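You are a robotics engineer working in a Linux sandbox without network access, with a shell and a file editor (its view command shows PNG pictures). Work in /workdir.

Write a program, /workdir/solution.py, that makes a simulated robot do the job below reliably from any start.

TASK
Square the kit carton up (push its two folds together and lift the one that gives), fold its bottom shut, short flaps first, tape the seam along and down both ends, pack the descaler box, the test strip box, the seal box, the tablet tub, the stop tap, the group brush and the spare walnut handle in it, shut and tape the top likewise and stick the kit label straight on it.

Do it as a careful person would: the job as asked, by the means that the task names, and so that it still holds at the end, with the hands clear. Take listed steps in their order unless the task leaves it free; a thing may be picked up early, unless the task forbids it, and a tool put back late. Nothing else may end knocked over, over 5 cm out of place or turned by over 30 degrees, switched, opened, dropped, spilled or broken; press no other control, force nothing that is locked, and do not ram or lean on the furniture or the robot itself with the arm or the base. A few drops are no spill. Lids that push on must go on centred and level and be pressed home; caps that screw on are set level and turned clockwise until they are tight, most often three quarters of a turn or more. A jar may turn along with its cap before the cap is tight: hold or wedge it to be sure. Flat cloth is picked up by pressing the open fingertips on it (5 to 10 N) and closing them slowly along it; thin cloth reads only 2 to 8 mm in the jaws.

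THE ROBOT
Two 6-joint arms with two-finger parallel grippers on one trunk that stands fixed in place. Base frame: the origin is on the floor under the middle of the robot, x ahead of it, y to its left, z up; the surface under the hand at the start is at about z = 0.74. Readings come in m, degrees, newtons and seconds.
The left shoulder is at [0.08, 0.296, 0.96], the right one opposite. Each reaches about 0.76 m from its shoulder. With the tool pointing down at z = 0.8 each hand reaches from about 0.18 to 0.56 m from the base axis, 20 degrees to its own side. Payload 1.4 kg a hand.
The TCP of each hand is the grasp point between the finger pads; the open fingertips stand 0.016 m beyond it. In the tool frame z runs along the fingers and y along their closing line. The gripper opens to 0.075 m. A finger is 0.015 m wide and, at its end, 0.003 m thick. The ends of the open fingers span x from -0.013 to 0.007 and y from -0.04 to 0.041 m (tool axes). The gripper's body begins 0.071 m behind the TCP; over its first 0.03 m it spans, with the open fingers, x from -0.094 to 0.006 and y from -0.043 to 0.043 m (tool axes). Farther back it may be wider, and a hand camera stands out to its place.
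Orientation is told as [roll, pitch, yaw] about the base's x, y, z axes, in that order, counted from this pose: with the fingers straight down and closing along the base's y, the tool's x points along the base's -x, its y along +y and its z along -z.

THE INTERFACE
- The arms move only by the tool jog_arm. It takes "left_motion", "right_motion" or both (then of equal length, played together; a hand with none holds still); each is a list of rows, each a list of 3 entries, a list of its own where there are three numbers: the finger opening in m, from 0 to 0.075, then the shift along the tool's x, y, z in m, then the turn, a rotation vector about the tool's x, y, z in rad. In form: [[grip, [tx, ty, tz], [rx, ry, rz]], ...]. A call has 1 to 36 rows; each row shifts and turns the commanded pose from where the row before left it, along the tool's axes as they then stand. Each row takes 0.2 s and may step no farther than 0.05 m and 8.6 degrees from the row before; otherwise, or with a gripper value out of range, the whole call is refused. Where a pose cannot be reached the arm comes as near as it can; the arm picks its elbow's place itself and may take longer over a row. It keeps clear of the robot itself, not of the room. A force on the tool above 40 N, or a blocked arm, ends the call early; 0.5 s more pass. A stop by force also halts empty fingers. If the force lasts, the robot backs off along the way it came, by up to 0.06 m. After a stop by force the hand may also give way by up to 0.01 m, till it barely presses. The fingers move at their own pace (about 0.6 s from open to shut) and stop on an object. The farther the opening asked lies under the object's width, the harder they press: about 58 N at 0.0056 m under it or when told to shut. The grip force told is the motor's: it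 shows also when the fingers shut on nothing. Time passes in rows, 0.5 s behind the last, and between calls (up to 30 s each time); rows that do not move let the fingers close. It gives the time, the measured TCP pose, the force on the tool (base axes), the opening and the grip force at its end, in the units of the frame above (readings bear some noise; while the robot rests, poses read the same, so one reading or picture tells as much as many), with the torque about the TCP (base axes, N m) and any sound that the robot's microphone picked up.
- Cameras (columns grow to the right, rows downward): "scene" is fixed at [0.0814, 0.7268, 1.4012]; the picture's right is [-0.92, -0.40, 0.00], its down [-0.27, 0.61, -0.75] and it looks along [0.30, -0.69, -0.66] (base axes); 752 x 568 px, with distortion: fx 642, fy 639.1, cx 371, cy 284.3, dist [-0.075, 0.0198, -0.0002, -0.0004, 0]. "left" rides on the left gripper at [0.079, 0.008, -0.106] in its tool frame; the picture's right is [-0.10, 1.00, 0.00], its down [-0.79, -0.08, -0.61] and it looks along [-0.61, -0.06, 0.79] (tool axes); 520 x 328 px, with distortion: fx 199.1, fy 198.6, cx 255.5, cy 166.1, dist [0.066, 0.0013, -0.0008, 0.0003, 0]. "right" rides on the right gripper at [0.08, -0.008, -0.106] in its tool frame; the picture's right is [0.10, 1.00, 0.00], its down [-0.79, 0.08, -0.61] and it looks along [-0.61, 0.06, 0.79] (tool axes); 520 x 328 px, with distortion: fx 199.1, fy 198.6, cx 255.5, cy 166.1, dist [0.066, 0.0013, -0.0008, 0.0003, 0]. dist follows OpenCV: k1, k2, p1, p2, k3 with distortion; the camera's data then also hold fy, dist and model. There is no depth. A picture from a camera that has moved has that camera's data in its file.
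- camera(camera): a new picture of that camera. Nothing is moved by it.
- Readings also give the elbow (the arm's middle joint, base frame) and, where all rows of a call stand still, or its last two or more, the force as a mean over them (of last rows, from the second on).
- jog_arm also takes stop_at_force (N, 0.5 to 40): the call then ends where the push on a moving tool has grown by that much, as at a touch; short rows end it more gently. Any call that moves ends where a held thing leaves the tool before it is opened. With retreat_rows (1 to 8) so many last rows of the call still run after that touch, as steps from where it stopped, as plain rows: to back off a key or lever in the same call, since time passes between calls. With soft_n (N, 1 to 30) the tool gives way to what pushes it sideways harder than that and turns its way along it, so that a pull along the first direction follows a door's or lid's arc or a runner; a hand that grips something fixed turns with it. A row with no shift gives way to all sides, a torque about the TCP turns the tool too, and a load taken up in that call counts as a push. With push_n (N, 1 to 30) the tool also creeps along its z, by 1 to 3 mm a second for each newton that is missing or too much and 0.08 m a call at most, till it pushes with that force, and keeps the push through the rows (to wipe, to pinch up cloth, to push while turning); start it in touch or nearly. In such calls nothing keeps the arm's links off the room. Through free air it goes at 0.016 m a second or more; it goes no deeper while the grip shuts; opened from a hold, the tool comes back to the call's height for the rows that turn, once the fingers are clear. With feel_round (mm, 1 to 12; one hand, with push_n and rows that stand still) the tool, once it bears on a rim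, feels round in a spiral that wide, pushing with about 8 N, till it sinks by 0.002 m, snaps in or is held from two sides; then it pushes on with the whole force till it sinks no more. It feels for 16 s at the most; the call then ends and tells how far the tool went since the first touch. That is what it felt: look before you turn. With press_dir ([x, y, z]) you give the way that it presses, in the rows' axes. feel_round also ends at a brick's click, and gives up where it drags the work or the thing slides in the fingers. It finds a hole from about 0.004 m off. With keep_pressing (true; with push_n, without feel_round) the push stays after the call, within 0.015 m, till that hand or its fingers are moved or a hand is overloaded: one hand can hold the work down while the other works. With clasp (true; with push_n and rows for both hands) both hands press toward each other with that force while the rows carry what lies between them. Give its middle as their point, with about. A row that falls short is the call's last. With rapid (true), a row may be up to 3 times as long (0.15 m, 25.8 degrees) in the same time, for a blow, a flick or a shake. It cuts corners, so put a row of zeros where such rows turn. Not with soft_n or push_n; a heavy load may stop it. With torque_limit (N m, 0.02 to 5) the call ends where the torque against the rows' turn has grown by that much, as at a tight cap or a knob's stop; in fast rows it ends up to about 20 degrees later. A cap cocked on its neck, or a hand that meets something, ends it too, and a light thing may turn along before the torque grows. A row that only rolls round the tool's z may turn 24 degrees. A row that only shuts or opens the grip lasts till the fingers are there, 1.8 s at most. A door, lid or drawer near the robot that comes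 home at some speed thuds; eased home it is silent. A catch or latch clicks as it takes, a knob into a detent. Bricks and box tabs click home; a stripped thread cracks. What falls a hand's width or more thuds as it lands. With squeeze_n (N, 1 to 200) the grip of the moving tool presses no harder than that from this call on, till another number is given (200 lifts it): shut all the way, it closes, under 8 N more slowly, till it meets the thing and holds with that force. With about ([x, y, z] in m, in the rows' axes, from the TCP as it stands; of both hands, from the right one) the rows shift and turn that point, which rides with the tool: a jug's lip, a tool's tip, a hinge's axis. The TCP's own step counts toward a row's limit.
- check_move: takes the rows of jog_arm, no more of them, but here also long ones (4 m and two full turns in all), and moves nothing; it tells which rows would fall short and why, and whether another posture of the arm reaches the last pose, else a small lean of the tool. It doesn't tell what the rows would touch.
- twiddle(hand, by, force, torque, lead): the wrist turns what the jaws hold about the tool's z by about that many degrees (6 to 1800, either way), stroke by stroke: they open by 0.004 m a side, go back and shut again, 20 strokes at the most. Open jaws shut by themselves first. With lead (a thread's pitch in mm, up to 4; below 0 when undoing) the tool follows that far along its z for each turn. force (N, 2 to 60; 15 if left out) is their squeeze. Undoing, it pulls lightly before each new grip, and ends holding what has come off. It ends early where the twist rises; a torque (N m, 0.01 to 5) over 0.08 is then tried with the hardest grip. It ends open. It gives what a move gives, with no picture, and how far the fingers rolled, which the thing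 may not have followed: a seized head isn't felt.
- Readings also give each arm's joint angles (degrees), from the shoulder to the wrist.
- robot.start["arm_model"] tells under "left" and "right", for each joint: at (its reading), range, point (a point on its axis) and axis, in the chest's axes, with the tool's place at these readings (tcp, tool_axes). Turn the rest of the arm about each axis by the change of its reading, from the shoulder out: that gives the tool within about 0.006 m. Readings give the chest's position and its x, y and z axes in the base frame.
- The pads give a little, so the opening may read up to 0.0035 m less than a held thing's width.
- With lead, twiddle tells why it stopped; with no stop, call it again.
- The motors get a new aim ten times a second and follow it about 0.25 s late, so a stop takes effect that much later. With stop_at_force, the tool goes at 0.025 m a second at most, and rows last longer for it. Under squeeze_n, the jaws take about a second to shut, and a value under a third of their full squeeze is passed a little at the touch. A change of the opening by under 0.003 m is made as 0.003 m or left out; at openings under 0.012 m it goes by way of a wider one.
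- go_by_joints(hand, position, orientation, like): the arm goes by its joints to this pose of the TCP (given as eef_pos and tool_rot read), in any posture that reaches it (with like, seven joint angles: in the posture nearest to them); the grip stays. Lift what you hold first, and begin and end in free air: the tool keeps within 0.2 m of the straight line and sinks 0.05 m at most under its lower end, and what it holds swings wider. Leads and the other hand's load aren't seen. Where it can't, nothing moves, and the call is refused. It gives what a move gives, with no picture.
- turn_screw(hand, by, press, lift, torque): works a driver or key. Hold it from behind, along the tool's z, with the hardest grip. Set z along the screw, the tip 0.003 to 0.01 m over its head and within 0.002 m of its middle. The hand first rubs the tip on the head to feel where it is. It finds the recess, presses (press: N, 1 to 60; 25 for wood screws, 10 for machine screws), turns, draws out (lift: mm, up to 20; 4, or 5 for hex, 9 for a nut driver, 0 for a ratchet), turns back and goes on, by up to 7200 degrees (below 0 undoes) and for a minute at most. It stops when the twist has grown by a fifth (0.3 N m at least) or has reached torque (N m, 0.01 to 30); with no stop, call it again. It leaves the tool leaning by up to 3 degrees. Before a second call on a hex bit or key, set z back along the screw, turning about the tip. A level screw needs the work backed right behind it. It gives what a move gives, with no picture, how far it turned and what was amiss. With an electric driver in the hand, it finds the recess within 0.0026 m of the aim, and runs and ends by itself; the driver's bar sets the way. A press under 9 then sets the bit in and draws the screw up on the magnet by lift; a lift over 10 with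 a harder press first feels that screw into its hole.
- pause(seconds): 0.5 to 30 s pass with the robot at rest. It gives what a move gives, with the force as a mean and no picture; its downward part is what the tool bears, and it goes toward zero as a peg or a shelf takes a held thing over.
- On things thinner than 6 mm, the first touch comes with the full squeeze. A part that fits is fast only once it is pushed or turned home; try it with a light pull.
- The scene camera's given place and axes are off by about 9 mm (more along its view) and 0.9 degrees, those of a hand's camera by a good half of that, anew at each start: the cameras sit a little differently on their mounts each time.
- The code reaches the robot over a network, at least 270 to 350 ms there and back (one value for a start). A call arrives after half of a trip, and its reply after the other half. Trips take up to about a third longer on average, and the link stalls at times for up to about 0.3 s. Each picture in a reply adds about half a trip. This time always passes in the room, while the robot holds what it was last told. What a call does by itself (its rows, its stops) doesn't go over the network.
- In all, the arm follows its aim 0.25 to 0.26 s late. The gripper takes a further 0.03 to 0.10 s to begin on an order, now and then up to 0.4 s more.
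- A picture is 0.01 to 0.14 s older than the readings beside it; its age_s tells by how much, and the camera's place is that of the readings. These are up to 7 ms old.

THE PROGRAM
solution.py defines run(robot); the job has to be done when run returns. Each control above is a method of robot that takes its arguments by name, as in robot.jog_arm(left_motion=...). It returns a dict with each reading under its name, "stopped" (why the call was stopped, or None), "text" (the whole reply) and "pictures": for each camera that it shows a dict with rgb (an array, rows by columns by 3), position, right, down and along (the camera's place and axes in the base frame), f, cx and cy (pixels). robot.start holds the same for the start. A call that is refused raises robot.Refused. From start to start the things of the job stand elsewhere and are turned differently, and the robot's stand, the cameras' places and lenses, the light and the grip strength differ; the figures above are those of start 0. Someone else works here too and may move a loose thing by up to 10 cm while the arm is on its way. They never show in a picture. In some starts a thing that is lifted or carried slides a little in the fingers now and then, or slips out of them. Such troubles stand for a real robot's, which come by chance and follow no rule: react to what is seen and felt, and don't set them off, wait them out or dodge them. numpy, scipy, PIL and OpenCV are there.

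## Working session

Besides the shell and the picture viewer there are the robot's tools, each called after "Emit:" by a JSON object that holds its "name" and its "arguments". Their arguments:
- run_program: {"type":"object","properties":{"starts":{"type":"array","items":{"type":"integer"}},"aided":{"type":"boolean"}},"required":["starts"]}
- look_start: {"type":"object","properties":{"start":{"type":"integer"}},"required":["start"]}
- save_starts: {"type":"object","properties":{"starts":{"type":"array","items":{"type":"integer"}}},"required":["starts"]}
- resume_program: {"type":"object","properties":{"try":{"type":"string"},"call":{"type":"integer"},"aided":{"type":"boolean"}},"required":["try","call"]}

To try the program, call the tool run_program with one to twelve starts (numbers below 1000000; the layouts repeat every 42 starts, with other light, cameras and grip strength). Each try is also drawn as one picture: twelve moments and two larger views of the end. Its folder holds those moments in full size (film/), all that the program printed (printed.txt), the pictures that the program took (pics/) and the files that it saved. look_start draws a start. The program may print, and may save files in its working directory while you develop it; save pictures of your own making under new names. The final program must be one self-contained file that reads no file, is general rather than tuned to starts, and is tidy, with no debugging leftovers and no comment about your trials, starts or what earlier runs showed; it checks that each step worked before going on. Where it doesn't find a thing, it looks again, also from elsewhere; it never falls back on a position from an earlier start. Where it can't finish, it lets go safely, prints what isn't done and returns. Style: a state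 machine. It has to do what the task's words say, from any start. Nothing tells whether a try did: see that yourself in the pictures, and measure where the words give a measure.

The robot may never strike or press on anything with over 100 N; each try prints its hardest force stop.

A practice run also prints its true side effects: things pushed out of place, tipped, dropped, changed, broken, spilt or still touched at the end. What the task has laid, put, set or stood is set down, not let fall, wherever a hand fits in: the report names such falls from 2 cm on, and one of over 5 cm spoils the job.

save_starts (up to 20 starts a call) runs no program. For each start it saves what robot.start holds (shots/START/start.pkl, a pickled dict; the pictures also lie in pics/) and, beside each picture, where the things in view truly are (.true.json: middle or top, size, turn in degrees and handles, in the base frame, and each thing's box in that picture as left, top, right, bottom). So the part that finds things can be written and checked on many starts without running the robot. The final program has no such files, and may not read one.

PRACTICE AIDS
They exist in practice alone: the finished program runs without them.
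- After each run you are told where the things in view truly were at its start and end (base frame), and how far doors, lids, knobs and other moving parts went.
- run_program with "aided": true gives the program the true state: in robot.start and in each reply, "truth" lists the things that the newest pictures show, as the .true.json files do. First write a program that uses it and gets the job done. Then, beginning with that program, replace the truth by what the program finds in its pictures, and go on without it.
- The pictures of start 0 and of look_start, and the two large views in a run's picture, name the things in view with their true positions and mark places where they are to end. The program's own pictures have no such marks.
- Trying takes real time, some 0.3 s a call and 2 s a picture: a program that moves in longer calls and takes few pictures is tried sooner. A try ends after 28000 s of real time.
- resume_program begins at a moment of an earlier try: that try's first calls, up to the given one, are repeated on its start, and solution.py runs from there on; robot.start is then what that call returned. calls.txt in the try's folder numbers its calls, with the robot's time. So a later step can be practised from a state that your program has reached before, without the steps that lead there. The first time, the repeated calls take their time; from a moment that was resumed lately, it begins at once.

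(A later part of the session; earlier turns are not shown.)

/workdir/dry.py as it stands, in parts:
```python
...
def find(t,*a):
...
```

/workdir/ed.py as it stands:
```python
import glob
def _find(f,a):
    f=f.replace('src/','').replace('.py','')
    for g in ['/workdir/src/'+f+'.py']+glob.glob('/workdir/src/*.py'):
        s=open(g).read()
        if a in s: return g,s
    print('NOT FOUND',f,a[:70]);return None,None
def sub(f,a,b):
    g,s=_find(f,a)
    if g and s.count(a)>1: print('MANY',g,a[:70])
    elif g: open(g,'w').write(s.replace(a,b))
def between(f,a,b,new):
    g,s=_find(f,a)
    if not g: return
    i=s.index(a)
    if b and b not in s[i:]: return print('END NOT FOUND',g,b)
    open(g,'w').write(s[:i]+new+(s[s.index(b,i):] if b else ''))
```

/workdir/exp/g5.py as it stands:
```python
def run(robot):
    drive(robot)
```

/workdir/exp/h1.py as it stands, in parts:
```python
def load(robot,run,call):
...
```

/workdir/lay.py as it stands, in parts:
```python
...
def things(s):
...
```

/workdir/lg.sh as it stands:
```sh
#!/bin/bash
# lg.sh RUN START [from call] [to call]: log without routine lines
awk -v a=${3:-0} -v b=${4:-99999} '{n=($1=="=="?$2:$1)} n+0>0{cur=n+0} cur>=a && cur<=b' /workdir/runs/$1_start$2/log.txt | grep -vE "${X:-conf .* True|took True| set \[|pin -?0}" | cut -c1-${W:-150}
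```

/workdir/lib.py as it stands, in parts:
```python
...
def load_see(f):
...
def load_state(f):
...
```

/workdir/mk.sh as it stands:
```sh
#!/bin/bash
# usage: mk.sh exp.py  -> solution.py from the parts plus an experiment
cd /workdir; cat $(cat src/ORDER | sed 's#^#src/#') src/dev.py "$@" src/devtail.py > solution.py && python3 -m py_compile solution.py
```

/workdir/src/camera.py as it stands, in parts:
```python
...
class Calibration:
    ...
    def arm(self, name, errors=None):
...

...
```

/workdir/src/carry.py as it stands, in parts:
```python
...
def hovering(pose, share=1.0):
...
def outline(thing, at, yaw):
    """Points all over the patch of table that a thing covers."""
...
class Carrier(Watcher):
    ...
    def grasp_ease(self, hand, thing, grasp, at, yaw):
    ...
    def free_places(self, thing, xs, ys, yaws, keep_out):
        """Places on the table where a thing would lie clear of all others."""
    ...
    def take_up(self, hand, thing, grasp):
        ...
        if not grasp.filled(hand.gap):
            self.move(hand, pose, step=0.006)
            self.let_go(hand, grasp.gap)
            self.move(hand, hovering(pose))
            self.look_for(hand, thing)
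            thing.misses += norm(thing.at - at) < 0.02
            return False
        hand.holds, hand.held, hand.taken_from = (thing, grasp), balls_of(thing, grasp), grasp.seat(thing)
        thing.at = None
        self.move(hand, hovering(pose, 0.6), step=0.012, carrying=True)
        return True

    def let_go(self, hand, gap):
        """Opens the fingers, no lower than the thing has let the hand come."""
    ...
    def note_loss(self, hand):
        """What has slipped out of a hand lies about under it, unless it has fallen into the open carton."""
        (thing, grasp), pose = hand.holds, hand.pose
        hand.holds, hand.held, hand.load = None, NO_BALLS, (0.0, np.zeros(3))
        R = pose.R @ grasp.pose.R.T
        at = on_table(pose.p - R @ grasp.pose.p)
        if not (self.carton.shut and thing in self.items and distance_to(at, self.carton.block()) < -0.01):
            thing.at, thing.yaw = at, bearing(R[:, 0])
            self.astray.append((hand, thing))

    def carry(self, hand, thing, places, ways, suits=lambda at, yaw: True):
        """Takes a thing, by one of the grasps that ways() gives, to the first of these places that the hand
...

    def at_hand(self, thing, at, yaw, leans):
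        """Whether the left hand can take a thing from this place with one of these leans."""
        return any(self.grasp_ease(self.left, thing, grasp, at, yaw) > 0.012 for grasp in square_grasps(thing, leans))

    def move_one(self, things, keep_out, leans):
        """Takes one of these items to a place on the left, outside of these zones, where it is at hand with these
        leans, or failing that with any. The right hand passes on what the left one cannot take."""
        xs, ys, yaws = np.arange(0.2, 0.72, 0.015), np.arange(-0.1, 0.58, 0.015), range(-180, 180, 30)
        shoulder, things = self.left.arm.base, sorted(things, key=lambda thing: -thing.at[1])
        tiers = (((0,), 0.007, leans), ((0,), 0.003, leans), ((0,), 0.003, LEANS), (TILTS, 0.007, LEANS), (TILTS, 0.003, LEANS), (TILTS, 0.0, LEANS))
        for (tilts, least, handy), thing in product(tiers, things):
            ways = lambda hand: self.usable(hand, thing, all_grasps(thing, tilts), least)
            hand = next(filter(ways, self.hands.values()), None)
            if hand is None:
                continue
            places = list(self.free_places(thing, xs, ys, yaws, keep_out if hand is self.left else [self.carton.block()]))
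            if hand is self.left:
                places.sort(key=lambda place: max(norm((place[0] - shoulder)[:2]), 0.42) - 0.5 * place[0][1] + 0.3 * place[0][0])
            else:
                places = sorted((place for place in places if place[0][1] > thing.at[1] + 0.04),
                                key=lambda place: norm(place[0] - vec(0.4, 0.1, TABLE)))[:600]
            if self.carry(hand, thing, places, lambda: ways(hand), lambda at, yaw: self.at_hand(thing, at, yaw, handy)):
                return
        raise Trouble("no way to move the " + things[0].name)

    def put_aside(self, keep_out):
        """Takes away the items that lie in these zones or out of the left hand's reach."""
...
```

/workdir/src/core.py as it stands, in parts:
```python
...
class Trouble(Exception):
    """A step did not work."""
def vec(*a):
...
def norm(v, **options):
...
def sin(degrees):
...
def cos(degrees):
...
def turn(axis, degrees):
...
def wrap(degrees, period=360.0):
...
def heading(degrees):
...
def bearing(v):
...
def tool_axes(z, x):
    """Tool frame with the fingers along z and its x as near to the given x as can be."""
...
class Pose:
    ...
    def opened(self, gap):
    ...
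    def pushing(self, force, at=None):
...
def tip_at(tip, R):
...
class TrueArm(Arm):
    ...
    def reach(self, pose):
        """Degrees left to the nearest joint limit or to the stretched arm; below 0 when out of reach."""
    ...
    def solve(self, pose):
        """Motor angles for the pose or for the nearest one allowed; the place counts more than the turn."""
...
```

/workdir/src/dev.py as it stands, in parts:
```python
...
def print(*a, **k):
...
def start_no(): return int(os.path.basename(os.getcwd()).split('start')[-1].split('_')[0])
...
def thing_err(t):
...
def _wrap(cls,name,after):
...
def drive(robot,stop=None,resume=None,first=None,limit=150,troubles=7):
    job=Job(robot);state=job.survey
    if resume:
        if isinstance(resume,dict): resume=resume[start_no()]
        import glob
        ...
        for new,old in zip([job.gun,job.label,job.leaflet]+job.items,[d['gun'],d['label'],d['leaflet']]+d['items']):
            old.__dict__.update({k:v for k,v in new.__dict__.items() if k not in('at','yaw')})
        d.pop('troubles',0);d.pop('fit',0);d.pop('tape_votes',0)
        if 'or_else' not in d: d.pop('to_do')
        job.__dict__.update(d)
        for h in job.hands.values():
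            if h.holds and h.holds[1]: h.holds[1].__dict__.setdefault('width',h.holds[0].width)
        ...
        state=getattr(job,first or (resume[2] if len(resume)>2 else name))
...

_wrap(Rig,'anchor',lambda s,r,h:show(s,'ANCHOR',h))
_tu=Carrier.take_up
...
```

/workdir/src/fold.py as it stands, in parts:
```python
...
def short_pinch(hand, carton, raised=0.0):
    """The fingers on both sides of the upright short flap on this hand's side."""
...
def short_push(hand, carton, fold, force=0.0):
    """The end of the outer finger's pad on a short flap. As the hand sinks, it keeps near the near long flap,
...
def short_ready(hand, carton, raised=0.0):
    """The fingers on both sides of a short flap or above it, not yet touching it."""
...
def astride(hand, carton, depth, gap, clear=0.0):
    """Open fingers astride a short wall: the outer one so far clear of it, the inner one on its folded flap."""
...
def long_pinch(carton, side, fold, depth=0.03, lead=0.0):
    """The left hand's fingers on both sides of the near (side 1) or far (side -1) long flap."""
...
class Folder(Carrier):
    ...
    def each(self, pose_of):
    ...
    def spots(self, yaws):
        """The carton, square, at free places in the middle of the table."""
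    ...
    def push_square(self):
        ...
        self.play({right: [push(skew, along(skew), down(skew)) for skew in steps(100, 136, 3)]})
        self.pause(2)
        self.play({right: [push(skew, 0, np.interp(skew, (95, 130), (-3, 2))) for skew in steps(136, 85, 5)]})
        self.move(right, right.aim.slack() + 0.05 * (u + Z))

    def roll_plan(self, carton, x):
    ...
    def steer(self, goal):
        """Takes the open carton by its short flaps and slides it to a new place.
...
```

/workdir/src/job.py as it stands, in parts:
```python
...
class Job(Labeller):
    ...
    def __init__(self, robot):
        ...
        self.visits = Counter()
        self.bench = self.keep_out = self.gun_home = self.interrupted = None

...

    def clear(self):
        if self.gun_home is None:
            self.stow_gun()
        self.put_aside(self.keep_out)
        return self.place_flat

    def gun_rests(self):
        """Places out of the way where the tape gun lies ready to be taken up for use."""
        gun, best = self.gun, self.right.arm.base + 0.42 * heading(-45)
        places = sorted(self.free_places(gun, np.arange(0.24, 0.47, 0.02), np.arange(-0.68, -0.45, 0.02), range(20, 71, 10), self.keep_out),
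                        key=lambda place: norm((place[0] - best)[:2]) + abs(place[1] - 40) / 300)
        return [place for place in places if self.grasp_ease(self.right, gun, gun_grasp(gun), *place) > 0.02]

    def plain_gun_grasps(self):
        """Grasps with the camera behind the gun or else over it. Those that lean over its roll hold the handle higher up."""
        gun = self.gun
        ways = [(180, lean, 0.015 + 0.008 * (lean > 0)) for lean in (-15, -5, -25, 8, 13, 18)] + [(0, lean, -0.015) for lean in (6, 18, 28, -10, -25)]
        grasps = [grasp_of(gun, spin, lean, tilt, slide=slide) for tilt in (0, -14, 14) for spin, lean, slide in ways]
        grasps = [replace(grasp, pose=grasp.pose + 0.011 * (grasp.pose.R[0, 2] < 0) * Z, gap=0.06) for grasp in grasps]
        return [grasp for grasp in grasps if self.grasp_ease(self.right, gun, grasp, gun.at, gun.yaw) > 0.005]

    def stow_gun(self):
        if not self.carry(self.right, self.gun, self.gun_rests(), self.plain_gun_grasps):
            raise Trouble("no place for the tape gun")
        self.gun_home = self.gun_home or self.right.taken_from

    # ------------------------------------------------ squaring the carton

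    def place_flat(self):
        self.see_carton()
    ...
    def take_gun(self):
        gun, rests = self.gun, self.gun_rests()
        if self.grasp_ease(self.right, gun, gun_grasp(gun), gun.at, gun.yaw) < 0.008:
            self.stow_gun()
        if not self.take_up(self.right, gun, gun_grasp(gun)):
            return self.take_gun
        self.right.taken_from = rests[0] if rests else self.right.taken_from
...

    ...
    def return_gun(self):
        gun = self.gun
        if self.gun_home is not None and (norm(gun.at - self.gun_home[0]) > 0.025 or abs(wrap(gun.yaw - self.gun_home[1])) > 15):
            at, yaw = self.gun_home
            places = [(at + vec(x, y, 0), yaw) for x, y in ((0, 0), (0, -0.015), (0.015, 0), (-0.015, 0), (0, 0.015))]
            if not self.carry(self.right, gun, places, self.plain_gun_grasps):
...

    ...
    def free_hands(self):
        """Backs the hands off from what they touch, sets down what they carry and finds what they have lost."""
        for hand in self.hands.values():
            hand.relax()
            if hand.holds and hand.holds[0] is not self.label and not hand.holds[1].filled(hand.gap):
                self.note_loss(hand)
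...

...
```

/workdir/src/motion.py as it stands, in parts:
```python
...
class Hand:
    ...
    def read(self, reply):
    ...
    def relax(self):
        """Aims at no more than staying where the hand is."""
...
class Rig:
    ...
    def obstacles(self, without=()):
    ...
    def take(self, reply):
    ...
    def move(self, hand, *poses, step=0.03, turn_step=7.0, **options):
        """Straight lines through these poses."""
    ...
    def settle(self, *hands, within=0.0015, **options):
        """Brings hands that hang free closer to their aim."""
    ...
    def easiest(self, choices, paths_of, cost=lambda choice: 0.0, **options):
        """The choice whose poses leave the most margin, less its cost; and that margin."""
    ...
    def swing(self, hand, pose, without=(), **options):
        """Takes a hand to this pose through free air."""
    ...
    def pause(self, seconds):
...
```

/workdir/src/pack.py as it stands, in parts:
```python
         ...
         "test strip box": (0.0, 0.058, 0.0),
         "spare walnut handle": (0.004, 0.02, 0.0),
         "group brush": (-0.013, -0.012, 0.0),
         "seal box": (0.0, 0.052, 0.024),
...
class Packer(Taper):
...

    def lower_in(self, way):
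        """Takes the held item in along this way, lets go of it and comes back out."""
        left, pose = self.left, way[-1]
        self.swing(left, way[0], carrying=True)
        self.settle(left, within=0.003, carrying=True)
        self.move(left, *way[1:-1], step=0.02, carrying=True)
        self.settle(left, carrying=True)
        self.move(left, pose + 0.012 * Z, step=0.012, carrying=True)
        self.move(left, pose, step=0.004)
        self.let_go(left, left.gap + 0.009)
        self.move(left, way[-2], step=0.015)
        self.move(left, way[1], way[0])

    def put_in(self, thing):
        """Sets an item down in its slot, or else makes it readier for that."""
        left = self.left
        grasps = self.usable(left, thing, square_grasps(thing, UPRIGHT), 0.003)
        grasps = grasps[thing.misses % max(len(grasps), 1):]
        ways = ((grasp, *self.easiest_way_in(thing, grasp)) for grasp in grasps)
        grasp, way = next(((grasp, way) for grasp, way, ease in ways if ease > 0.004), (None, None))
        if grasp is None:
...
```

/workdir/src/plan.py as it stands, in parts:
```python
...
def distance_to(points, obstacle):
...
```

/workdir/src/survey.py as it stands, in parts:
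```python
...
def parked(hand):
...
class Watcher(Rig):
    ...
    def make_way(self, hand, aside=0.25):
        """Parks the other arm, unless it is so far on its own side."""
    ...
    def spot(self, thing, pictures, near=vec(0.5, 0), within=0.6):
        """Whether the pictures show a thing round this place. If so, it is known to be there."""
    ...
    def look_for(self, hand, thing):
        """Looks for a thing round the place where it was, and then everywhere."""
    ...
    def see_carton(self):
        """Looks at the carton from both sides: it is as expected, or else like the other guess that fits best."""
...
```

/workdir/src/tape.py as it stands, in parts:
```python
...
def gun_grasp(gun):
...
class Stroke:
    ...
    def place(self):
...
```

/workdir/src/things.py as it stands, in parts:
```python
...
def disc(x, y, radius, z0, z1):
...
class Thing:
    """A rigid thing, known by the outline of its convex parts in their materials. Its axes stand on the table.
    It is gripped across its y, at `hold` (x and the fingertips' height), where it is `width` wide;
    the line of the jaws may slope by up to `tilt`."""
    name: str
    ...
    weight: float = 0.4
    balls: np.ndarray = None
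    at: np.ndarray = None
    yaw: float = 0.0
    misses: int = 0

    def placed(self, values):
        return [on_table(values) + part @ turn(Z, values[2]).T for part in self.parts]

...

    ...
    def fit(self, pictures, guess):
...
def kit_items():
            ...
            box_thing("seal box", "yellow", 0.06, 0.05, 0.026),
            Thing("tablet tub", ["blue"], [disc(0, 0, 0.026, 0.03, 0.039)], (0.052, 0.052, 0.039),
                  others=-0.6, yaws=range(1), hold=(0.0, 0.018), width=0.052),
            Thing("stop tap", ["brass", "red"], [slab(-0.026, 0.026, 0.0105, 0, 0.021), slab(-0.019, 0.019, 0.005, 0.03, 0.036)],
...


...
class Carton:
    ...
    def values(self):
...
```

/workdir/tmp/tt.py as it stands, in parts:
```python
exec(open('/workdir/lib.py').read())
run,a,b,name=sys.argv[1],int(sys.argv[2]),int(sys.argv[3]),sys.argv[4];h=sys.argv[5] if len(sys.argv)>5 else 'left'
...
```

View /workdir/tmp/e.png

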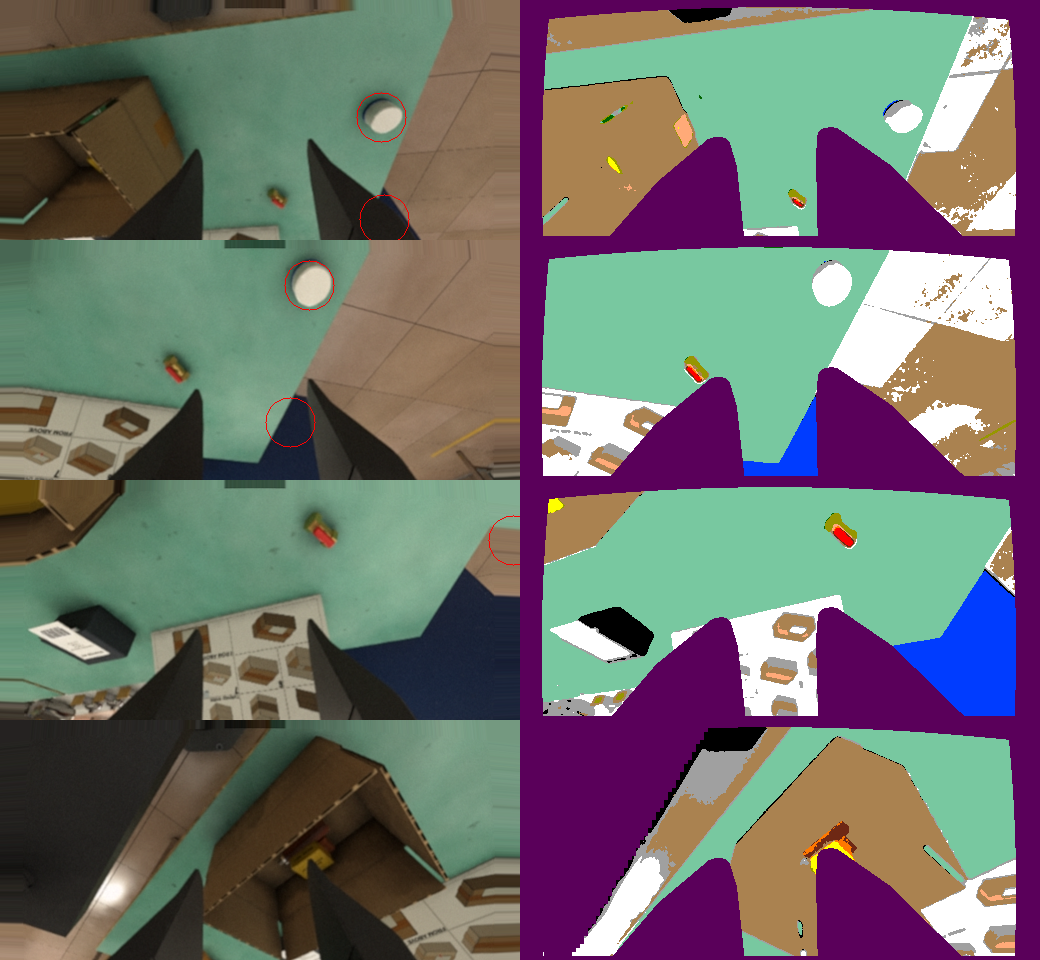

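```bash
cd /workdir && python3 - <<'E'
from ed import *
sub('things','''    It is gripped across its y, at `hold` (x and the fingertips' height), where it is `width` wide;
    the line of the jaws may slope by up to `tilt`."""''','''    It is gripped across its y, at `hold` (x and the fingertips' height), where it is `width` wide;
    the line of the jaws may slope by up to `tilt`. `tumbled` is how to know it once it may lie any way up."""''')
sub('things','''    balls: np.ndarray = None
    at: np.ndarray = None
    yaw: float = 0.0
''','''    balls: np.ndarray = None
    tumbled: tuple = None
    at: np.ndarray = None
    yaw: float = 0.0
    home: tuple = None
''')
sub('things','''others=-0.6, yaws=range(1), hold=(0.0, 0.018), width=0.052),''','''others=-0.6, yaws=range(1), hold=(0.0, 0.018), width=0.052,
                  tumbled=(["blue", "white"], [disc(0, 0, 0.025, 0, 0.039)], 0.0)),''')
sub('carry','''        thing.at = None
        self.move(hand, hovering(pose, 0.6), step=0.012, carrying=True)''','''        thing.at, thing.home = None, thing.home or hand.taken_from
        self.move(hand, hovering(pose, 0.6), step=0.012, carrying=True)''')
sub('carry','''            thing.at, thing.yaw = at, bearing(R[:, 0])
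''','''            thing.at, thing.yaw = at, bearing(R[:, 0])
            if thing.tumbled:
                thing.materials, thing.parts, thing.others = thing.tumbled
''')
sub('carry','''    def at_hand(self''','''    def drag_in(self, hand, thing):
        """Presses on a thing that lies too far off to be gripped and draws it toward the shoulder."""
        part = max(thing.placed((*thing.at[:2], thing.yaw)), key=lambda part: part[:, 2].max())
        top, others = vec(*part.mean(0)[:2], part[:, 2].max()), self.obstacles([thing])
        out = heading(bearing(top - hand.arm.base))
        pulls = [-length * turn(Z, aside) @ out for length in (0.11, 0.06) for aside in (0, -25, 25, -50, 50)]
        pull = next((pull for pull in pulls if all(distance_to(outline(thing, thing.at + share * pull, thing.yaw), other).min() > 0
                                                   for other in others for share in (0.5, 1))), None)
        if pull is None:
            raise Trouble(f"no way to move the {thing.name}")

        def press(way):
            lean, spin = way
            return tip_at(top, tool_axes(sin(lean) * out - cos(lean) * Z, -out) @ turn(Z, spin))
        way, ease = self.easiest(list(product(range(20, 71, 5), (0, -45, 45, -90, 90))), without=[thing], touch=0.008,
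                                 paths_of=lambda way: {hand: [press(way) + shift for shift in (0.04 * Z, 0 * Z, pull)]},
                                 cost=lambda way: way[0] / 5000 + abs(way[1]) / 20000)
        if ease < 0:
            raise Trouble(f"the {thing.name} is out of reach")
        pose, force = press(way), -(3.5 + thing.weight) * Z
        self.make_way(hand)
        self.swing(hand, (pose + 0.04 * Z).opened(0.0))
        self.settle(hand, within=0.003)
        self.move(hand, pose, pose.pushing(force), step=0.008)
        self.move(hand, pose.pushing(force) + pull, step=0.006)
        self.move(hand, hand.pose + 0.05 * Z, step=0.015)
        thing.at = thing.at + pull
        self.look_for(hand, thing)

    def at_hand(self''')
sub('carry','''        raise Trouble("no way to move the " + things[0].name)
''','''        self.drag_in(min(self.hands.values(), key=lambda hand: norm(things[0].at - hand.arm.base)), things[0])
''')
sub('carry','''The right hand passes on what the left one cannot take."""''','''The right hand passes on what the left one cannot take,
        and what neither can is drawn nearer."""''')
between('pack','''    def lower_in(self, way):''','''    def put_in(self''','''    def lower_in(self, way):
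        """Takes the held item in along this way, lets go of it and comes back out.
        Where another item holds the fingers up, it tries a little to the side."""
        left = self.left
        self.swing(left, way[0], carrying=True)
        self.settle(left, within=0.003, carrying=True)
        self.move(left, *way[1:-1], step=0.02, carrying=True)
        for aside in (0.0, 0.007, -0.007, 0.012, 0.0035):
            above, pose = (pose + aside * self.carton.across for pose in way[-2:])
            self.move(left, above, step=0.012, carrying=True)
            self.settle(left, carrying=True)
            self.move(left, pose + 0.012 * Z, step=0.012, carrying=True)
            self.move(left, pose, step=0.004)
            if (left.pose.p - pose.p)[2] < 0.017:
                break
        self.let_go(left, left.gap + 0.009)
        self.move(left, above, step=0.015)
        self.move(left, way[1], way[0])

''')
sub('pack','(0.004, 0.02, 0.0)','(0.004, 0.021, 0.0)')
sub('pack','(-0.013, -0.012, 0.0)','(-0.013, -0.009, 0.0)')
sub('job','self.bench = self.keep_out = self.gun_home = self.interrupted = None','self.bench = self.keep_out = self.interrupted = None')
between('job','''    def clear(self):''','''    def plain_gun_grasps''','''    def clear(self):
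        gun = self.gun
        if gun.home is None or min(distance_to(outline(gun, gun.at, gun.yaw), zone).min() for zone in self.keep_out) < -0.02:
            self.stow_gun()
            return self.clear
        self.put_aside(self.keep_out)
        return self.place_flat

    def gun_places(self, xs, ys, yaws):
        """Places out of the way for the tape gun, the handiest first."""
        best = self.right.arm.base + 0.42 * heading(-45)
        return sorted(self.free_places(self.gun, xs, ys, yaws, self.keep_out),
                      key=lambda place: norm((place[0] - best)[:2]) + abs(wrap(place[1] - 40)) / 300)

    def gun_rests(self):
        """Places where the tape gun lies ready to be taken up for use."""
        places = self.gun_places(np.arange(0.24, 0.47, 0.02), np.arange(-0.68, -0.45, 0.02), range(20, 71, 10))
        return [place for place in places if self.grasp_ease(self.right, self.gun, gun_grasp(self.gun), *place) > 0.02]

''')
between('job','''    def stow_gun(self):''','''    # ------------------------------------------------ squaring''','''    def stow_gun(self):
        """Takes the tape gun to a rest, or else part of the way there."""
        gun, xs, ys = self.gun, np.arange(0.24, 0.6, 0.03), np.arange(-0.68, -0.3, 0.03)
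        halfway = self.gun_places(xs, ys, [gun.yaw + wrap(40 - gun.yaw) / 2])
        if not self.carry(self.right, gun, self.gun_rests() + halfway, self.plain_gun_grasps):
            self.drag_in(self.right, gun)

''')
sub('job','''        gun, rests = self.gun, self.gun_rests()
        if self.grasp_ease(self.right, gun, gun_grasp(gun), gun.at, gun.yaw) < 0.008:
            self.stow_gun()
        if not''','''        gun, rests = self.gun, self.gun_rests()
        if self.grasp_ease(self.right, gun, gun_grasp(gun), gun.at, gun.yaw) < 0.008:
            self.stow_gun()
            return self.take_gun
        if not''')
sub('job','''        if self.gun_home is not None and (norm(gun.at - self.gun_home[0]) > 0.025 or abs(wrap(gun.yaw - self.gun_home[1])) > 15):
            at, yaw = self.gun_home
''','''        if gun.home is not None and (norm(gun.at - gun.home[0]) > 0.025 or abs(wrap(gun.yaw - gun.home[1])) > 15):
            at, yaw = gun.home
''')
sub('job','''find what they have lost''','''find what they have lost''')
sub('job','''        for hand in self.hands.values():
            hand.relax()
            if hand.holds and''','''        self.pause(2)
        for hand in self.hands.values():
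            hand.relax()
            if hand.holds and''')
sub('dev',"if k not in('at','yaw')})","if k not in('at','yaw','home')})")
sub('dev',"        job.__dict__.update(d)\n","        if 'gun_home' in d: d['gun'].home=d.pop('gun_home')\n        job.__dict__.update(d)\n")
sub('dev',"_wrap(Rig,'anchor'","_wrap(Carrier,'drag_in',lambda s,r,h,t:print(NCALL[0],'dragged',t.name,t.at,t.yaw,thing_err(t)))\n_wrap(Rig,'anchor'")
E
python3 - <<'E'
exec(open('/workdir/lib.py').read())
J,T=load_state('089_start61/state_700_*')
new=kit_items()[3];t=J.items[3]
t.materials,t.parts,t.others=new.tumbled
for n,near,w in ((708,vec(.392,.386),.13),(721,vec(.5,0),.6)):
    d=load_see(f'runs/089_start61/spot_{n}.pkl');ok=J.spot(t,d['pics'],near,w);f=t.fit(d['pics'],vec(*t.at[:2],0));print(n,ok,t.at,f.agreement,f.views)
# upright tubs with the tumbled look
import glob
for f in sorted(glob.glob('runs/08[89]_start*/spot_*.pkl')):
    d=pickle.load(open(f,'rb'))
    if d['name']!='tablet tub' or 'tablet tub' not in d['truth'] or 'start61' in f: continue
    d=load_see(f);c=vec(*d['truth']['tablet tub']['centre'])
    ok=t.find(d['pics'],c+0.03,.13,lambda p:np.ones(p.shape[:-1],bool));F=t.fit(d['pics'],vec(*t.at[:2],0));print(f,ok,((t.at-c)*1000).round()[:2],round(F.agreement,2))
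E
```

```text
NOT FOUND job find what they have lost
708 True [0.388 0.522 0.74 ] 0.7250837731960321 1.055164280638801
721 True [0.389 0.518 0.74 ] 0.7754597212842697 2.0
runs/088_start1/spot_712.pkl True [-0.  1.] 0.53
runs/088_start10/spot_697.pkl True [-2. -4.] 0.73
runs/088_start3/spot_133.pkl True [0. 3.] 0.71
runs/088_start8/spot_165.pkl True [-2. -2.] 0.51
```

```bash
cd /workdir && cat > tmp/fs3.py <<'E'
exec(open('/workdir/lib.py').read())
for f in sorted(glob.glob(f'/workdir/runs/089_start*/state_*_fold_short_flaps.pkl')):
    J,T=load_state(f[len('/workdir/runs/'):])
    if not J.carton.shut: continue
    def paths(carton):
        return J.each(lambda hand: [short_pinch(hand, carton, 0.04), short_ready(hand, carton, 0.05)]
                         + [short_push(hand, carton, fold) for fold in (0, 30, 90, 135)]
                         + [astride(hand, carton, depth, 0.06) for depth in (-0.08, 0.0)]+[long_pinch(carton, -1, 0, -0.03) if hand is J.left else parked(hand)])
    for cost in (lambda spot: -(spot.yaw + 50) / 1000, lambda spot: -(spot.yaw + 50) / 1000+max(0,spot.at[0]-0.40)/5):
        c,e=J.easiest(J.spots(range(-75, -49, 5)), paths, cost, without=["carton"])
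        print(f[23:32],J.edges[0][0].round(2),c.at[:2],c.yaw,round(e,3),{h.name[0]:[int(h.arm.reach(p)) for p in P] for h,P in paths(c).items()},[int(h.arm.solve(short_pinch(h,c,.06))[2]) for h in J.hands.values()])
E
python3 tmp/fs3.py
```

```text
14/state_ 0.23 [0.45 0.04] -50 0.033 {'l': [26, 20, 28, 42, 46, 49, 23, 37, 27], 'r': [13, 24, 19, 24, 20, 20, 28, 14, 14]} [91, 25]
14/state_ 0.23 [0.4  0.04] -50 0.032 {'l': [26, 20, 30, 39, 41, 44, 24, 41, 34], 'r': [33, 32, 30, 32, 32, 32, 34, 26, 14]} [101, 58]
42/state_ 0.18 [ 0.37 -0.04] -50 0.03 {'l': [20, 13, 25, 27, 29, 32, 18, 32, 34], 'r': [35, 33, 33, 33, 31, 36, 35, 32, 11]} [92, 79]
42/state_ 0.18 [ 0.37 -0.04] -50 0.03 {'l': [20, 13, 25, 27, 29, 32, 18, 32, 34], 'r': [35, 33, 33, 33, 31, 36, 35, 32, 11]} [92, 79]
49/state_ 0.18 [ 0.36 -0.04] -50 0.023 {'l': [19, 12, 24, 26, 28, 31, 18, 31, 34], 'r': [33, 31, 31, 30, 29, 33, 33, 29, 9]} [93, 79]
49/state_ 0.18 [ 0.36 -0.04] -50 0.023 {'l': [19, 12, 24, 26, 28, 31, 18, 31, 34], 'r': [33, 31, 31, 30, 29, 33, 33, 29, 9]} [93, 79]
51/state_ 0.23 [ 0.36 -0.04] -50 0.016 {'l': [20, 13, 24, 21, 24, 26, 18, 26, 35], 'r': [28, 27, 26, 26, 24, 28, 29, 24, 6]} [94, 74]
51/state_ 0.23 [ 0.36 -0.04] -50 0.016 {'l': [20, 13, 24, 21, 24, 26, 18, 26, 35], 'r': [28, 27, 26, 26, 24, 28, 29, 24, 6]} [94, 74]
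54/state_ 0.18 [ 0.36 -0.04] -50 0.023 {'l': [17, 10, 22, 25, 28, 30, 15, 30, 32], 'r': [32, 31, 30, 30, 28, 32, 33, 29, 9]} [91, 78]
54/state_ 0.18 [ 0.36 -0.04] -50 0.023 {'l': [17, 10, 22, 25, 28, 30, 15, 30, 32], 'r': [32, 31, 30, 30, 28, 32, 33, 29, 9]} [91, 78]
56/state_ 0.23 [0.45 0.04] -50 0.033 {'l': [26, 20, 28, 42, 47, 49, 23, 37, 27], 'r': [14, 24, 19, 24, 20, 20, 28, 14, 14]} [91, 25]
56/state_ 0.23 [0.4  0.04] -50 0.032 {'l': [26, 20, 30, 40, 42, 45, 24, 41, 34], 'r': [33, 32, 30, 33, 32, 32, 34, 26, 14]} [101, 58]
56/state_ 0.23 [0.45 0.04] -50 0.033 {'l': [26, 20, 28, 42, 47, 49, 23, 37, 27], 'r': [14, 24, 19, 24, 20, 20, 28, 14, 14]} [91, 25]
56/state_ 0.23 [0.4  0.04] -50 0.032 {'l': [26, 20, 30, 40, 42, 45, 24, 41, 34], 'r': [33, 32, 30, 33, 32, 32, 34, 26, 14]} [101, 58]
58/state_ 0.15 [ 0.36 -0.04] -50 0.024 {'l': [16, 10, 22, 29, 31, 33, 15, 33, 31], 'r': [33, 31, 31, 31, 29, 34, 33, 30, 9]} [91, 79]
58/state_ 0.15 [ 0.36 -0.04] -50 0.024 {'l': [16, 10, 22, 29, 31, 33, 15, 33, 31], 'r': [33, 31, 31, 31, 29, 34, 33, 30, 9]} [91, 79]
60/state_ 0.23 [ 0.37 -0.04] -50 0.03 {'l': [18, 12, 23, 24, 26, 29, 17, 29, 32], 'r': [36, 34, 34, 33, 32, 36, 36, 32, 11]} [92, 79]
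60/state_ 0.23 [ 0.37 -0.04] -50 0.03 {'l': [18, 12, 23, 24, 26, 29, 17, 29, 32], 'r': [36, 34, 34, 33, 32, 36, 36, 32, 11]} [92, 79]
88/state_ 0.28 [ 0.39 -0.04] -50 0.028 {'l': [20, 14, 25, 28, 30, 33, 18, 33, 33], 'r': [33, 31, 30, 30, 28, 32, 33, 28, 11]} [89, 71]
88/state_ 0.28 [ 0.39 -0.04] -50 0.028 {'l': [20, 14, 25, 28, 30, 33, 18, 33, 33], 'r': [33, 31, 30, 30, 28, 32, 33, 28, 11]} [89, 71]
90/state_ 0.28 [ 0.39 -0.04] -50 0.012 {'l': [16, 10, 20, 28, 30, 33, 14, 32, 25], 'r': [22, 22, 20, 20, 16, 20, 24, 17, 4]} [87, 60]
90/state_ 0.28 [ 0.39 -0.04] -50 0.012 {'l': [16, 10, 20, 28, 30, 33, 14, 32, 25], 'r': [22, 22, 20, 20, 16, 20, 24, 17, 4]} [87, 60]
```

```bash
cd /workdir && python3 - <<'E'
from ed import *
between('job','''            squared = self.steer(''','''            self.see_carton()
            if not squared''','''            spot, _ = self.easiest(self.spots(range(-75, -49, 5)), paths, without=["carton"],
                                   cost=lambda spot: max(spot.at[0] - 0.4, 0) / 5 - (spot.yaw + 50) / 1000)
            squared = self.steer(spot)
''')
E
cat d.sh exp/g6.py; ls runs/089_start55/state_4* runs/089_start42/state_*pack* runs/089_start54/state_*pack* | tr '\n' ' '; W=150 ./lg.sh 089 55 400 450 | grep -v '^!!' | head -20; grep -h 'inside' runs/089_start42/log.txt runs/089_start54/log.txt; ls runs | tail -5
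```

```text
#!/bin/bash
# d.sh START [from-state]: short dry-run log
cd /workdir; python3 dry.py $1 v | sed -n "1p;/ ${2:-survey}\$/,\$p" | grep -E "^==|!!|took|Error|File|Trouble|calls" | cut -c1-${W:-130} | awk '/^==/{printf "%s:%s ",$2,$4;next}{print}'; echo
def run(robot):
    job=drive(robot,resume={0:('081',314),2:('081',289),9:('081',331)},stop='take_gun',troubles=2,limit=10)
runs/089_start42/state_589_pack.pkl runs/089_start42/state_608_pack.pkl runs/089_start42/state_626_pack.pkl runs/089_start42/state_648_pack.pkl runs/089_start42/state_671_pack.pkl runs/089_start42/state_690_pack.pkl runs/089_start42/state_709_pack.pkl runs/089_start42/state_730_pack.pkl runs/089_start54/state_580_pack.pkl runs/089_start54/state_601_pack.pkl runs/089_start54/state_619_pack.pkl runs/089_start54/state_638_pack.pkl runs/089_start54/state_658_pack.pkl runs/089_start54/state_674_pack.pkl runs/089_start54/state_697_pack.pkl runs/089_start54/state_717_pack.pkl runs/089_start54/state_734_pack.pkl runs/089_start55/state_401_take_gun.pkl runs/089_start55/state_417_tape_seam.pkl runs/089_start55/state_418_recover.pkl runs/089_start55/state_430_check_flaps.pkl runs/089_start55/state_436_recover.pkl runs/089_start55/state_436_take_gun.pkl runs/089_start55/state_444_recover.pkl runs/089_start55/state_444_take_gun.pkl runs/089_start55/state_452_recover.pkl runs/089_start55/state_452_take_gun.pkl runs/089_start55/state_460_recover.pkl runs/089_start55/state_460_take_gun.pkl runs/089_start55/state_468_recover.pkl runs/089_start55/state_468_take_gun.pkl runs/089_start55/state_476_recover.pkl runs/089_start55/state_476_take_gun.pkl runs/089_start55/state_484_recover.pkl runs/089_start55/state_484_take_gun.pkl 401 SEE q0.94 n3 442 -18 y-31 s90 f54/48 err [-1  1  1] max 4 y-30 t90 th=89 bb=47 fb=46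 lb=89 rb=88 
== 401 732s take_gun
401 take tape gun r at[ 0.4  -0.62] el72 w22 lean6 tilt0
406 conf tape gun False q0.87 v0.3 1,6,0
410 spot tape gun True q0.71 v1.0 -1,2,-0
415 765s shut | r [ 0.428 -0.6    0.764] off[-1 -2  0] 0d g22  y-30 t90 th=89 bb=47 lb=89 
== 417 768s tape_seam
Trouble in tape_seam: the move was stopped: stopped in row 12 (right hand): the held thing left the tool; the commanded pose is now the measured one
== 418 773s recover
424 spot tape gun True q0.70 v1.5 -2,-11,0
430 SEE q0.94 n3 442 -18 y-31 s90 f57/48 err [-1  1  1] max 4 y-30 t90 th=89 bb=47 fb=46 lb=89 rb=88 
== 430 788s check_flaps
436 SEE q0.94 n3 442 -18 y-31 s90 f56/48 err [-1  2  1] max 5 y-30 t90 th=89 bb=47 fb=46 lb=89 rb=88 
== 436 793s take_gun
Trouble in take_gun: no place for the tape gun
== 436 793s recover
444 SEE q0.94 n3 442 -18 y-31 s90 f57/48 err [-1  1  1] max 4 y-30 t90 th=89 bb=47 fb=46 lb=89 rb=88 
== 444 804s take_gun
Trouble in take_gun: no place for the tape gun
== 444 804s recover
608 inside scaler box ('3 -45 24', -2, 0) 
626 inside  strip box ('1 58 17', 0, 3) 
648 inside nut handle ('1 25 20', 0, 2) 
671 inside roup brush ('-15 -10 22', 0, 0) 
690 inside seal box ('0 55 44', -2, 9) 
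709 inside tablet tub ('-3 -42 61', 14, 0) 
730 inside stop tap ('0 49 76', 0, 9) 
601 inside scaler box ('6 -46 24', -2, 0) 
619 inside  strip box ('1 61 17', 0, 3) 
658 inside nut handle ('-3 21 20', 0, 2) 
674 inside roup brush ('-13 -11 22', 0, 0) 
697 inside seal box ('-5 54 44', -2, 9) 
717 inside tablet tub ('4 -45 61', -74, 0) 
734 inside stop tap ('-1 47 76', 0, 9) 
089_start58
089_start60
089_start61
089_start88
089_start90
```

```bash
cd /workdir && ls runs/089_start56/state_*fold_short* && cat > exp/g7.py <<'E'
def run(robot):
    stop={55:'turn_over',61:'fold_short_flaps',42:'fold_short_flaps',54:'fold_short_flaps',56:'bend_long_flaps'}[start_no()]
    job=drive(robot,resume={55:('089',436,'take_gun'),61:('089',688),42:('089',648),54:('089',658)},stop=stop,troubles=3,limit=20)
E
./mk.sh exp/g5.py && ./d.sh 3 && ./mk.sh exp/g7.py
```

```text
runs/089_start56/state_347_fold_short_flaps.pkl
runs/089_start56/state_831_fold_short_flaps.pkl
runs/089_start56/state_854_fold_short_flaps.pkl
3 772 calls 3618 rows 106 pics
0:survey 2:clear 12 took True r z[ 0.3 -0.  -1. ] tw0 gap22
17:clear 27 took True l z[ 0.  0. -1.] tw0 gap52
42 took True l z[ 0.  0. -1.] tw35 gap22
57 took True l z[ 0.3  0.  -1. ] tw0 gap34
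76 took True l z[-0.5  0.  -0.9] tw0 gap50
91 took True l z[ 0.  0. -1.] tw0 gap48
110 took True l z[-0.6  0.  -0.8] tw0 gap13
129 took True l z[ 0.7 -0.  -0.7] tw30 gap30
134:place_flat 147:place_flat 150:loosen 153:square 165:place_flat 168:stand_up 175:place_flat 178:fold_short_flaps 196:crease_short_flaps 210:bend_long_flaps 242:press_long_flaps 259:check_flaps 262:take_gun 277 took True r z[ 0.1  0.  -1. ] tw0 gap22
277:tape_seam !! reach 349 left 3 4 -50.0 [0.484 0.076 0.991] None
350:lay_gun 360:check_flaps 363:face_carton 373:face_carton 373:check_tape 373:turn_over 383:turn_over 393:turn_over 393:pack 404 took True l z[-0.1  0.  -1. ] tw0 gap48
415:pack 425 took True l z[ 0.  0. -1.] tw0 gap34
436:pack 450 took True l z[-0.  0. -1.] tw0 gap30
464:pack 474 took True l z[-0.1  0.  -1. ] tw0 gap13
485:pack 495 took True l z[ 0.  0. -1.] tw0 gap50
509:pack 519 took True l z[ 0.  0. -1.] tw0 gap52
530:pack 540 took True l z[ 0.  0. -1.] tw0 gap22
554:pack 557:fold_short_flaps 576:crease_short_flaps 594:bend_long_flaps 625:press_long_flaps 642:check_flaps 645:take_gun 660 took True r z[ 0.1  0.  -1. ] tw0 gap22
660:tape_seam 733:lay_gun 742:check_flaps 745:face_carton 756:face_carton 756:check_tape 756:take_label 769:stick_label 781:rub_label 796:return_gun 811 took True r z[ 0.3 -0.  -1. ] tw0 gap22
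818:return_gun 818:withdraw 
```

Emit:
{"name": "resume_program", "arguments": {"try": "089_start55", "call": 436, "aided": true}}

```text
start 55: the program ran to its end; ended at 1075 s after 167 calls; force stops 0; side effects: none; picture: runs/090_start55/film.png
truly, at the start (base frame, m): kit carton middle [0.422, 0.036, 0.742], turned -62.0 degrees; descaler box middle [0.396, 0.368, 0.757], turned -9.0 degrees; kit carton inside top [0.382, 0.015, 0.828], turned -62.0 degrees; test strip box middle [0.532, 0.25, 0.751], turned -52.0 degrees; seal box middle [0.706, 0.136, 0.753], turned -108.0 degrees; tablet tub middle [0.51, 0.342, 0.759], turned 111.0 degrees; stop tap middle [0.625, 0.201, 0.758], turned 75.0 degrees; group brush middle [0.651, 0.389, 0.755], turned 176.0 degrees; spare walnut handle middle [0.69, 0.025, 0.754], turned -35.0 degrees; kit label middle [0.753, -0.19, 0.815], turned -86.0 degrees; kit carton left bottom flap middle [0.326, 0.025, 0.749], turned to 0.0 degrees (shut 90.0, open 0.0); kit carton front bottom flap middle [0.339, -0.008, 0.742], turned to 0.0 degrees (shut 90.0, open 0.0); kit carton left wall middle [0.405, 0.067, 0.749], turned to 2.0 degrees (shut 90.0, open 0.0); kit carton back bottom flap middle [0.418, -0.158, 0.752], turned to 0.0 degrees (shut 90.0, open 0.0); kit carton right bottom flap middle [0.438, -0.188, 0.745], turned to -0.0 degrees (shut 90.0, open 0.0); kit carton left top flap middle [0.485, 0.109, 0.749], turned to 0.0 degrees (shut 90.0, open 0.0)
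truly, at the end (base frame, m): kit carton middle [0.336, -0.008, 0.876], turned -86.0 degrees; descaler box middle [0.349, 0.545, 0.757], turned 0.0 degrees; kit carton inside top [0.423, -0.002, 0.921], turned -86.0 degrees; test strip box middle [0.424, 0.486, 0.751], turned 30.0 degrees; tablet tub middle [0.32, 0.472, 0.76], turned -70.0 degrees; stop tap middle [0.456, 0.561, 0.758], turned -180.0 degrees; group brush middle [0.651, 0.389, 0.755], turned 176.0 degrees; spare walnut handle middle [0.531, 0.382, 0.754], turned 90.0 degrees; kit label middle [0.753, -0.19, 0.815], turned -86.0 degrees; kit carton left bottom flap middle [0.417, 0.075, 0.923], turned to 90.0 degrees (shut 90.0, open 0.0); kit carton right bottom flap middle [0.429, -0.082, 0.923], turned to 90.0 degrees (shut 90.0, open 0.0); kit carton left wall middle [0.414, 0.118, 0.876], turned to 89.1 degrees (shut 90.0, open 0.0); kit carton right wall middle [0.432, -0.125, 0.876], turned to 89.1 degrees (shut 90.0, open 0.0); kit carton front bottom flap middle [0.379, -0.005, 0.927], turned to 90.2 degrees (shut 90.0, open 0.0); kit carton back bottom flap middle [0.467, -0.001, 0.927], turned to 90.3 degrees (shut 90.0, open 0.0); kit carton right top flap middle [0.432, -0.125, 0.787], turned to -0.0 degrees (shut 90.0, open 0.0)
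truly, parts that move: kit carton left bottom flap turns from 90 (shut) to 0 (open) degrees: 0 at the start, -0.7 to 155.4 on the way, 90 at the end; kit carton front bottom flap turns from 90 (shut) to 0 (open) degrees: 0 at the start, -0.8 to 90.3 on the way, 90.2 at the end; kit carton left wall turns from 90 (shut) to 0 (open) degrees: 2 at the start, 2 to 135 on the way, 89.1 at the end; kit carton back bottom flap turns from 90 (shut) to 0 (open) degrees: 0 at the start, -1.5 to 90.3 on the way, 90.3 at the end; kit carton right bottom flap turns from 90 (shut) to 0 (open) degrees: -0 at the start, -0.7 to 152.5 on the way, 90 at the end; kit carton left top flap turns from 90 (shut) to 0 (open) degrees: 0 at the start, 0 to 0.1 on the way, 0.1 at the end; kit carton back wall turns from 90 (shut) to 0 (open) degrees: 178 at the start, 45 to 178 on the way, 90.9 at the end; kit carton right wall turns from 90 (shut) to 0 (open) degrees: 2 at the start, 2 to 135 on the way, 89.1 at the end
```

```bash
cd /workdir && W=150 ./lg.sh 090 55 | grep -v '^!!' | head -24
```

```text
== 436 795s take_gun
446 spot tape gun True q0.71 v1.5 -4,-9,-2
446 dragged tape gun [ 0.6501 -0.5717  0.74  ] 104.18566775244301 -4,-9,-2
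== 446 816s take_gun
455 spot tape gun True q0.72 v1.5 -4,-8,-1
455 dragged tape gun [ 0.5624 -0.5452  0.74  ] 105.81433224755699 -4,-8,-1
== 455 834s take_gun
455 take tape gun r at[ 0.56 -0.55] el51 w22 lean-25 tilt0
466 850s shut | r [ 0.557 -0.526  0.771] off[ 1 -1 -3] 0d g22  y-30 t90 th=89 lb=89 
== 476 866s take_gun
476 take tape gun r at[ 0.4  -0.62] el72 w22 lean6 tilt0
487 880s shut | r [ 0.438 -0.591  0.765] off[-1  1  1] 0d g22  y-30 t90 th=89 bb=47 lb=89 
== 489 884s tape_seam
== 555 985s lay_gun
== 562 1005s check_flaps
568 SEE q0.93 n3 443 -19 y-30 s90 f90/90 err [-1  2  1] max 3 y-29 t90 th=89 bb=90 fb=90 lb=90 rb=90 
== 568 1016s face_carton
577 1035s slide  y-78 t90 th=89 bb=90 fb=90 lb=90 rb=90 
583 SEE q0.93 n3 420 -14 y-78 s90 f90/90 err [ 0 -1  1] max 2 y-78 t90 th=89 bb=90 fb=90 lb=90 rb=90 
== 583 1041s face_carton
590 1057s slide  y-86 t90 th=89 bb=90 fb=90 lb=90 rb=90 
596 SEE q0.93 n3 422 -6 y-86 s90 f90/90 err [-1 -3  1] max 4 y-86 t90 th=89 bb=90 fb=90 lb=90 rb=90 
== 596 1063s face_carton
== 596 1063s check_tape
```

Emit:
{"name": "resume_program", "arguments": {"try": "089_start61", "call": 688, "aided": true}}

```text
start 61: the program ran to its end; ended at 1455 s after 108 calls; force stops 0; side effects: none; picture: runs/091_start61/film.png
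truly, at the start (base frame, m): kit carton middle [0.409, -0.005, 0.742], turned -90.0 degrees; descaler box middle [0.316, 0.286, 0.757], turned -115.0 degrees; kit carton inside top [0.364, -0.005, 0.828], turned -90.0 degrees; test strip box middle [0.326, 0.399, 0.751], turned 114.0 degrees; seal box middle [0.439, 0.327, 0.753], turned 179.0 degrees; tablet tub middle [0.528, 0.153, 0.759], turned -69.0 degrees; stop tap middle [0.597, 0.322, 0.758], turned 37.0 degrees; group brush middle [0.453, 0.385, 0.755], turned -6.0 degrees; spare walnut handle middle [0.682, 0.063, 0.754], turned -106.0 degrees; kit label middle [0.645, -0.2, 0.815], turned -90.0 degrees; blue tape gun middle [0.443, -0.396, 0.769], turned 2.0 degrees; kit carton right bottom flap middle [0.32, -0.21, 0.745], turned to -0.0 degrees (shut 90.0, open 0.0); kit carton back bottom flap middle [0.316, -0.175, 0.752], turned to 0.0 degrees (shut 90.0, open 0.0); kit carton right wall middle [0.41, -0.21, 0.745], turned to 2.0 degrees (shut 90.0, open 0.0); kit carton back wall middle [0.41, -0.175, 0.752], turned to 178.0 degrees (shut 90.0, open 0.0); kit carton left bottom flap middle [0.319, 0.03, 0.749], turned to 0.0 degrees (shut 90.0, open 0.0)
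truly, at the end (base frame, m): kit carton middle [0.458, 0.001, 0.792], turned -90.0 degrees; descaler box middle [0.315, 0.0, 0.764], turned -90.0 degrees; kit carton inside top [0.372, 0.001, 0.748], turned -90.0 degrees; seal box middle [0.423, -0.002, 0.784], turned -89.0 degrees; tablet tub middle [0.329, 0.001, 0.801], turned -167.0 degrees; stop tap middle [0.42, 0.002, 0.816], turned 91.0 degrees; group brush middle [0.363, -0.012, 0.762], turned 91.0 degrees; spare walnut handle middle [0.397, 0.0, 0.76], turned -87.0 degrees; kit label middle [0.645, -0.2, 0.815], turned -90.0 degrees; kit carton right top flap middle [0.371, -0.122, 0.882], turned to -0.1 degrees (shut 90.0, open 0.0); kit carton back top flap middle [0.286, -0.002, 0.886], turned to 1.2 degrees (shut 90.0, open 0.0); kit carton left top flap middle [0.372, 0.122, 0.882], turned to 0.0 degrees (shut 90.0, open 0.0); kit carton right wall middle [0.371, -0.122, 0.792], turned to 88.7 degrees (shut 90.0, open 0.0); kit carton back wall middle [0.285, -0.002, 0.792], turned to 91.3 degrees (shut 90.0, open 0.0); kit carton left wall middle [0.372, 0.122, 0.792], turned to 88.7 degrees (shut 90.0, open 0.0); kit carton right bottom flap middle [0.37, -0.079, 0.746], turned to 89.9 degrees (shut 90.0, open 0.0)
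truly, parts that move: kit carton right bottom flap turns from 90 (shut) to 0 (open) degrees: -0 at the start, -0.8 to 153.2 on the way, 89.9 at the end; kit carton back bottom flap turns from 90 (shut) to 0 (open) degrees: 0 at the start, 0 to 90.3 on the way, 90.2 at the end; kit carton right wall turns from 90 (shut) to 0 (open) degrees: 2 at the start, 2 to 135 on the way, 88.7 at the end; kit carton back wall turns from 90 (shut) to 0 (open) degrees: 178 at the start, 45 to 178 on the way, 91.3 at the end; kit carton left bottom flap turns from 90 (shut) to 0 (open) degrees: 0 at the start, -1.2 to 150.9 on the way, 89.9 at the end; kit carton back top flap turns from 90 (shut) to 0 (open) degrees: 0 at the start, -1 to 1.3 on the way, 1.2 at the end; kit carton left top flap turns from 90 (shut) to 0 (open) degrees: 0 at the start, 0 to 0 on the way, 0 at the end; kit carton left wall turns from 90 (shut) to 0 (open) degrees: 2 at the start, 2 to 135 on the way, 88.7 at the end
```

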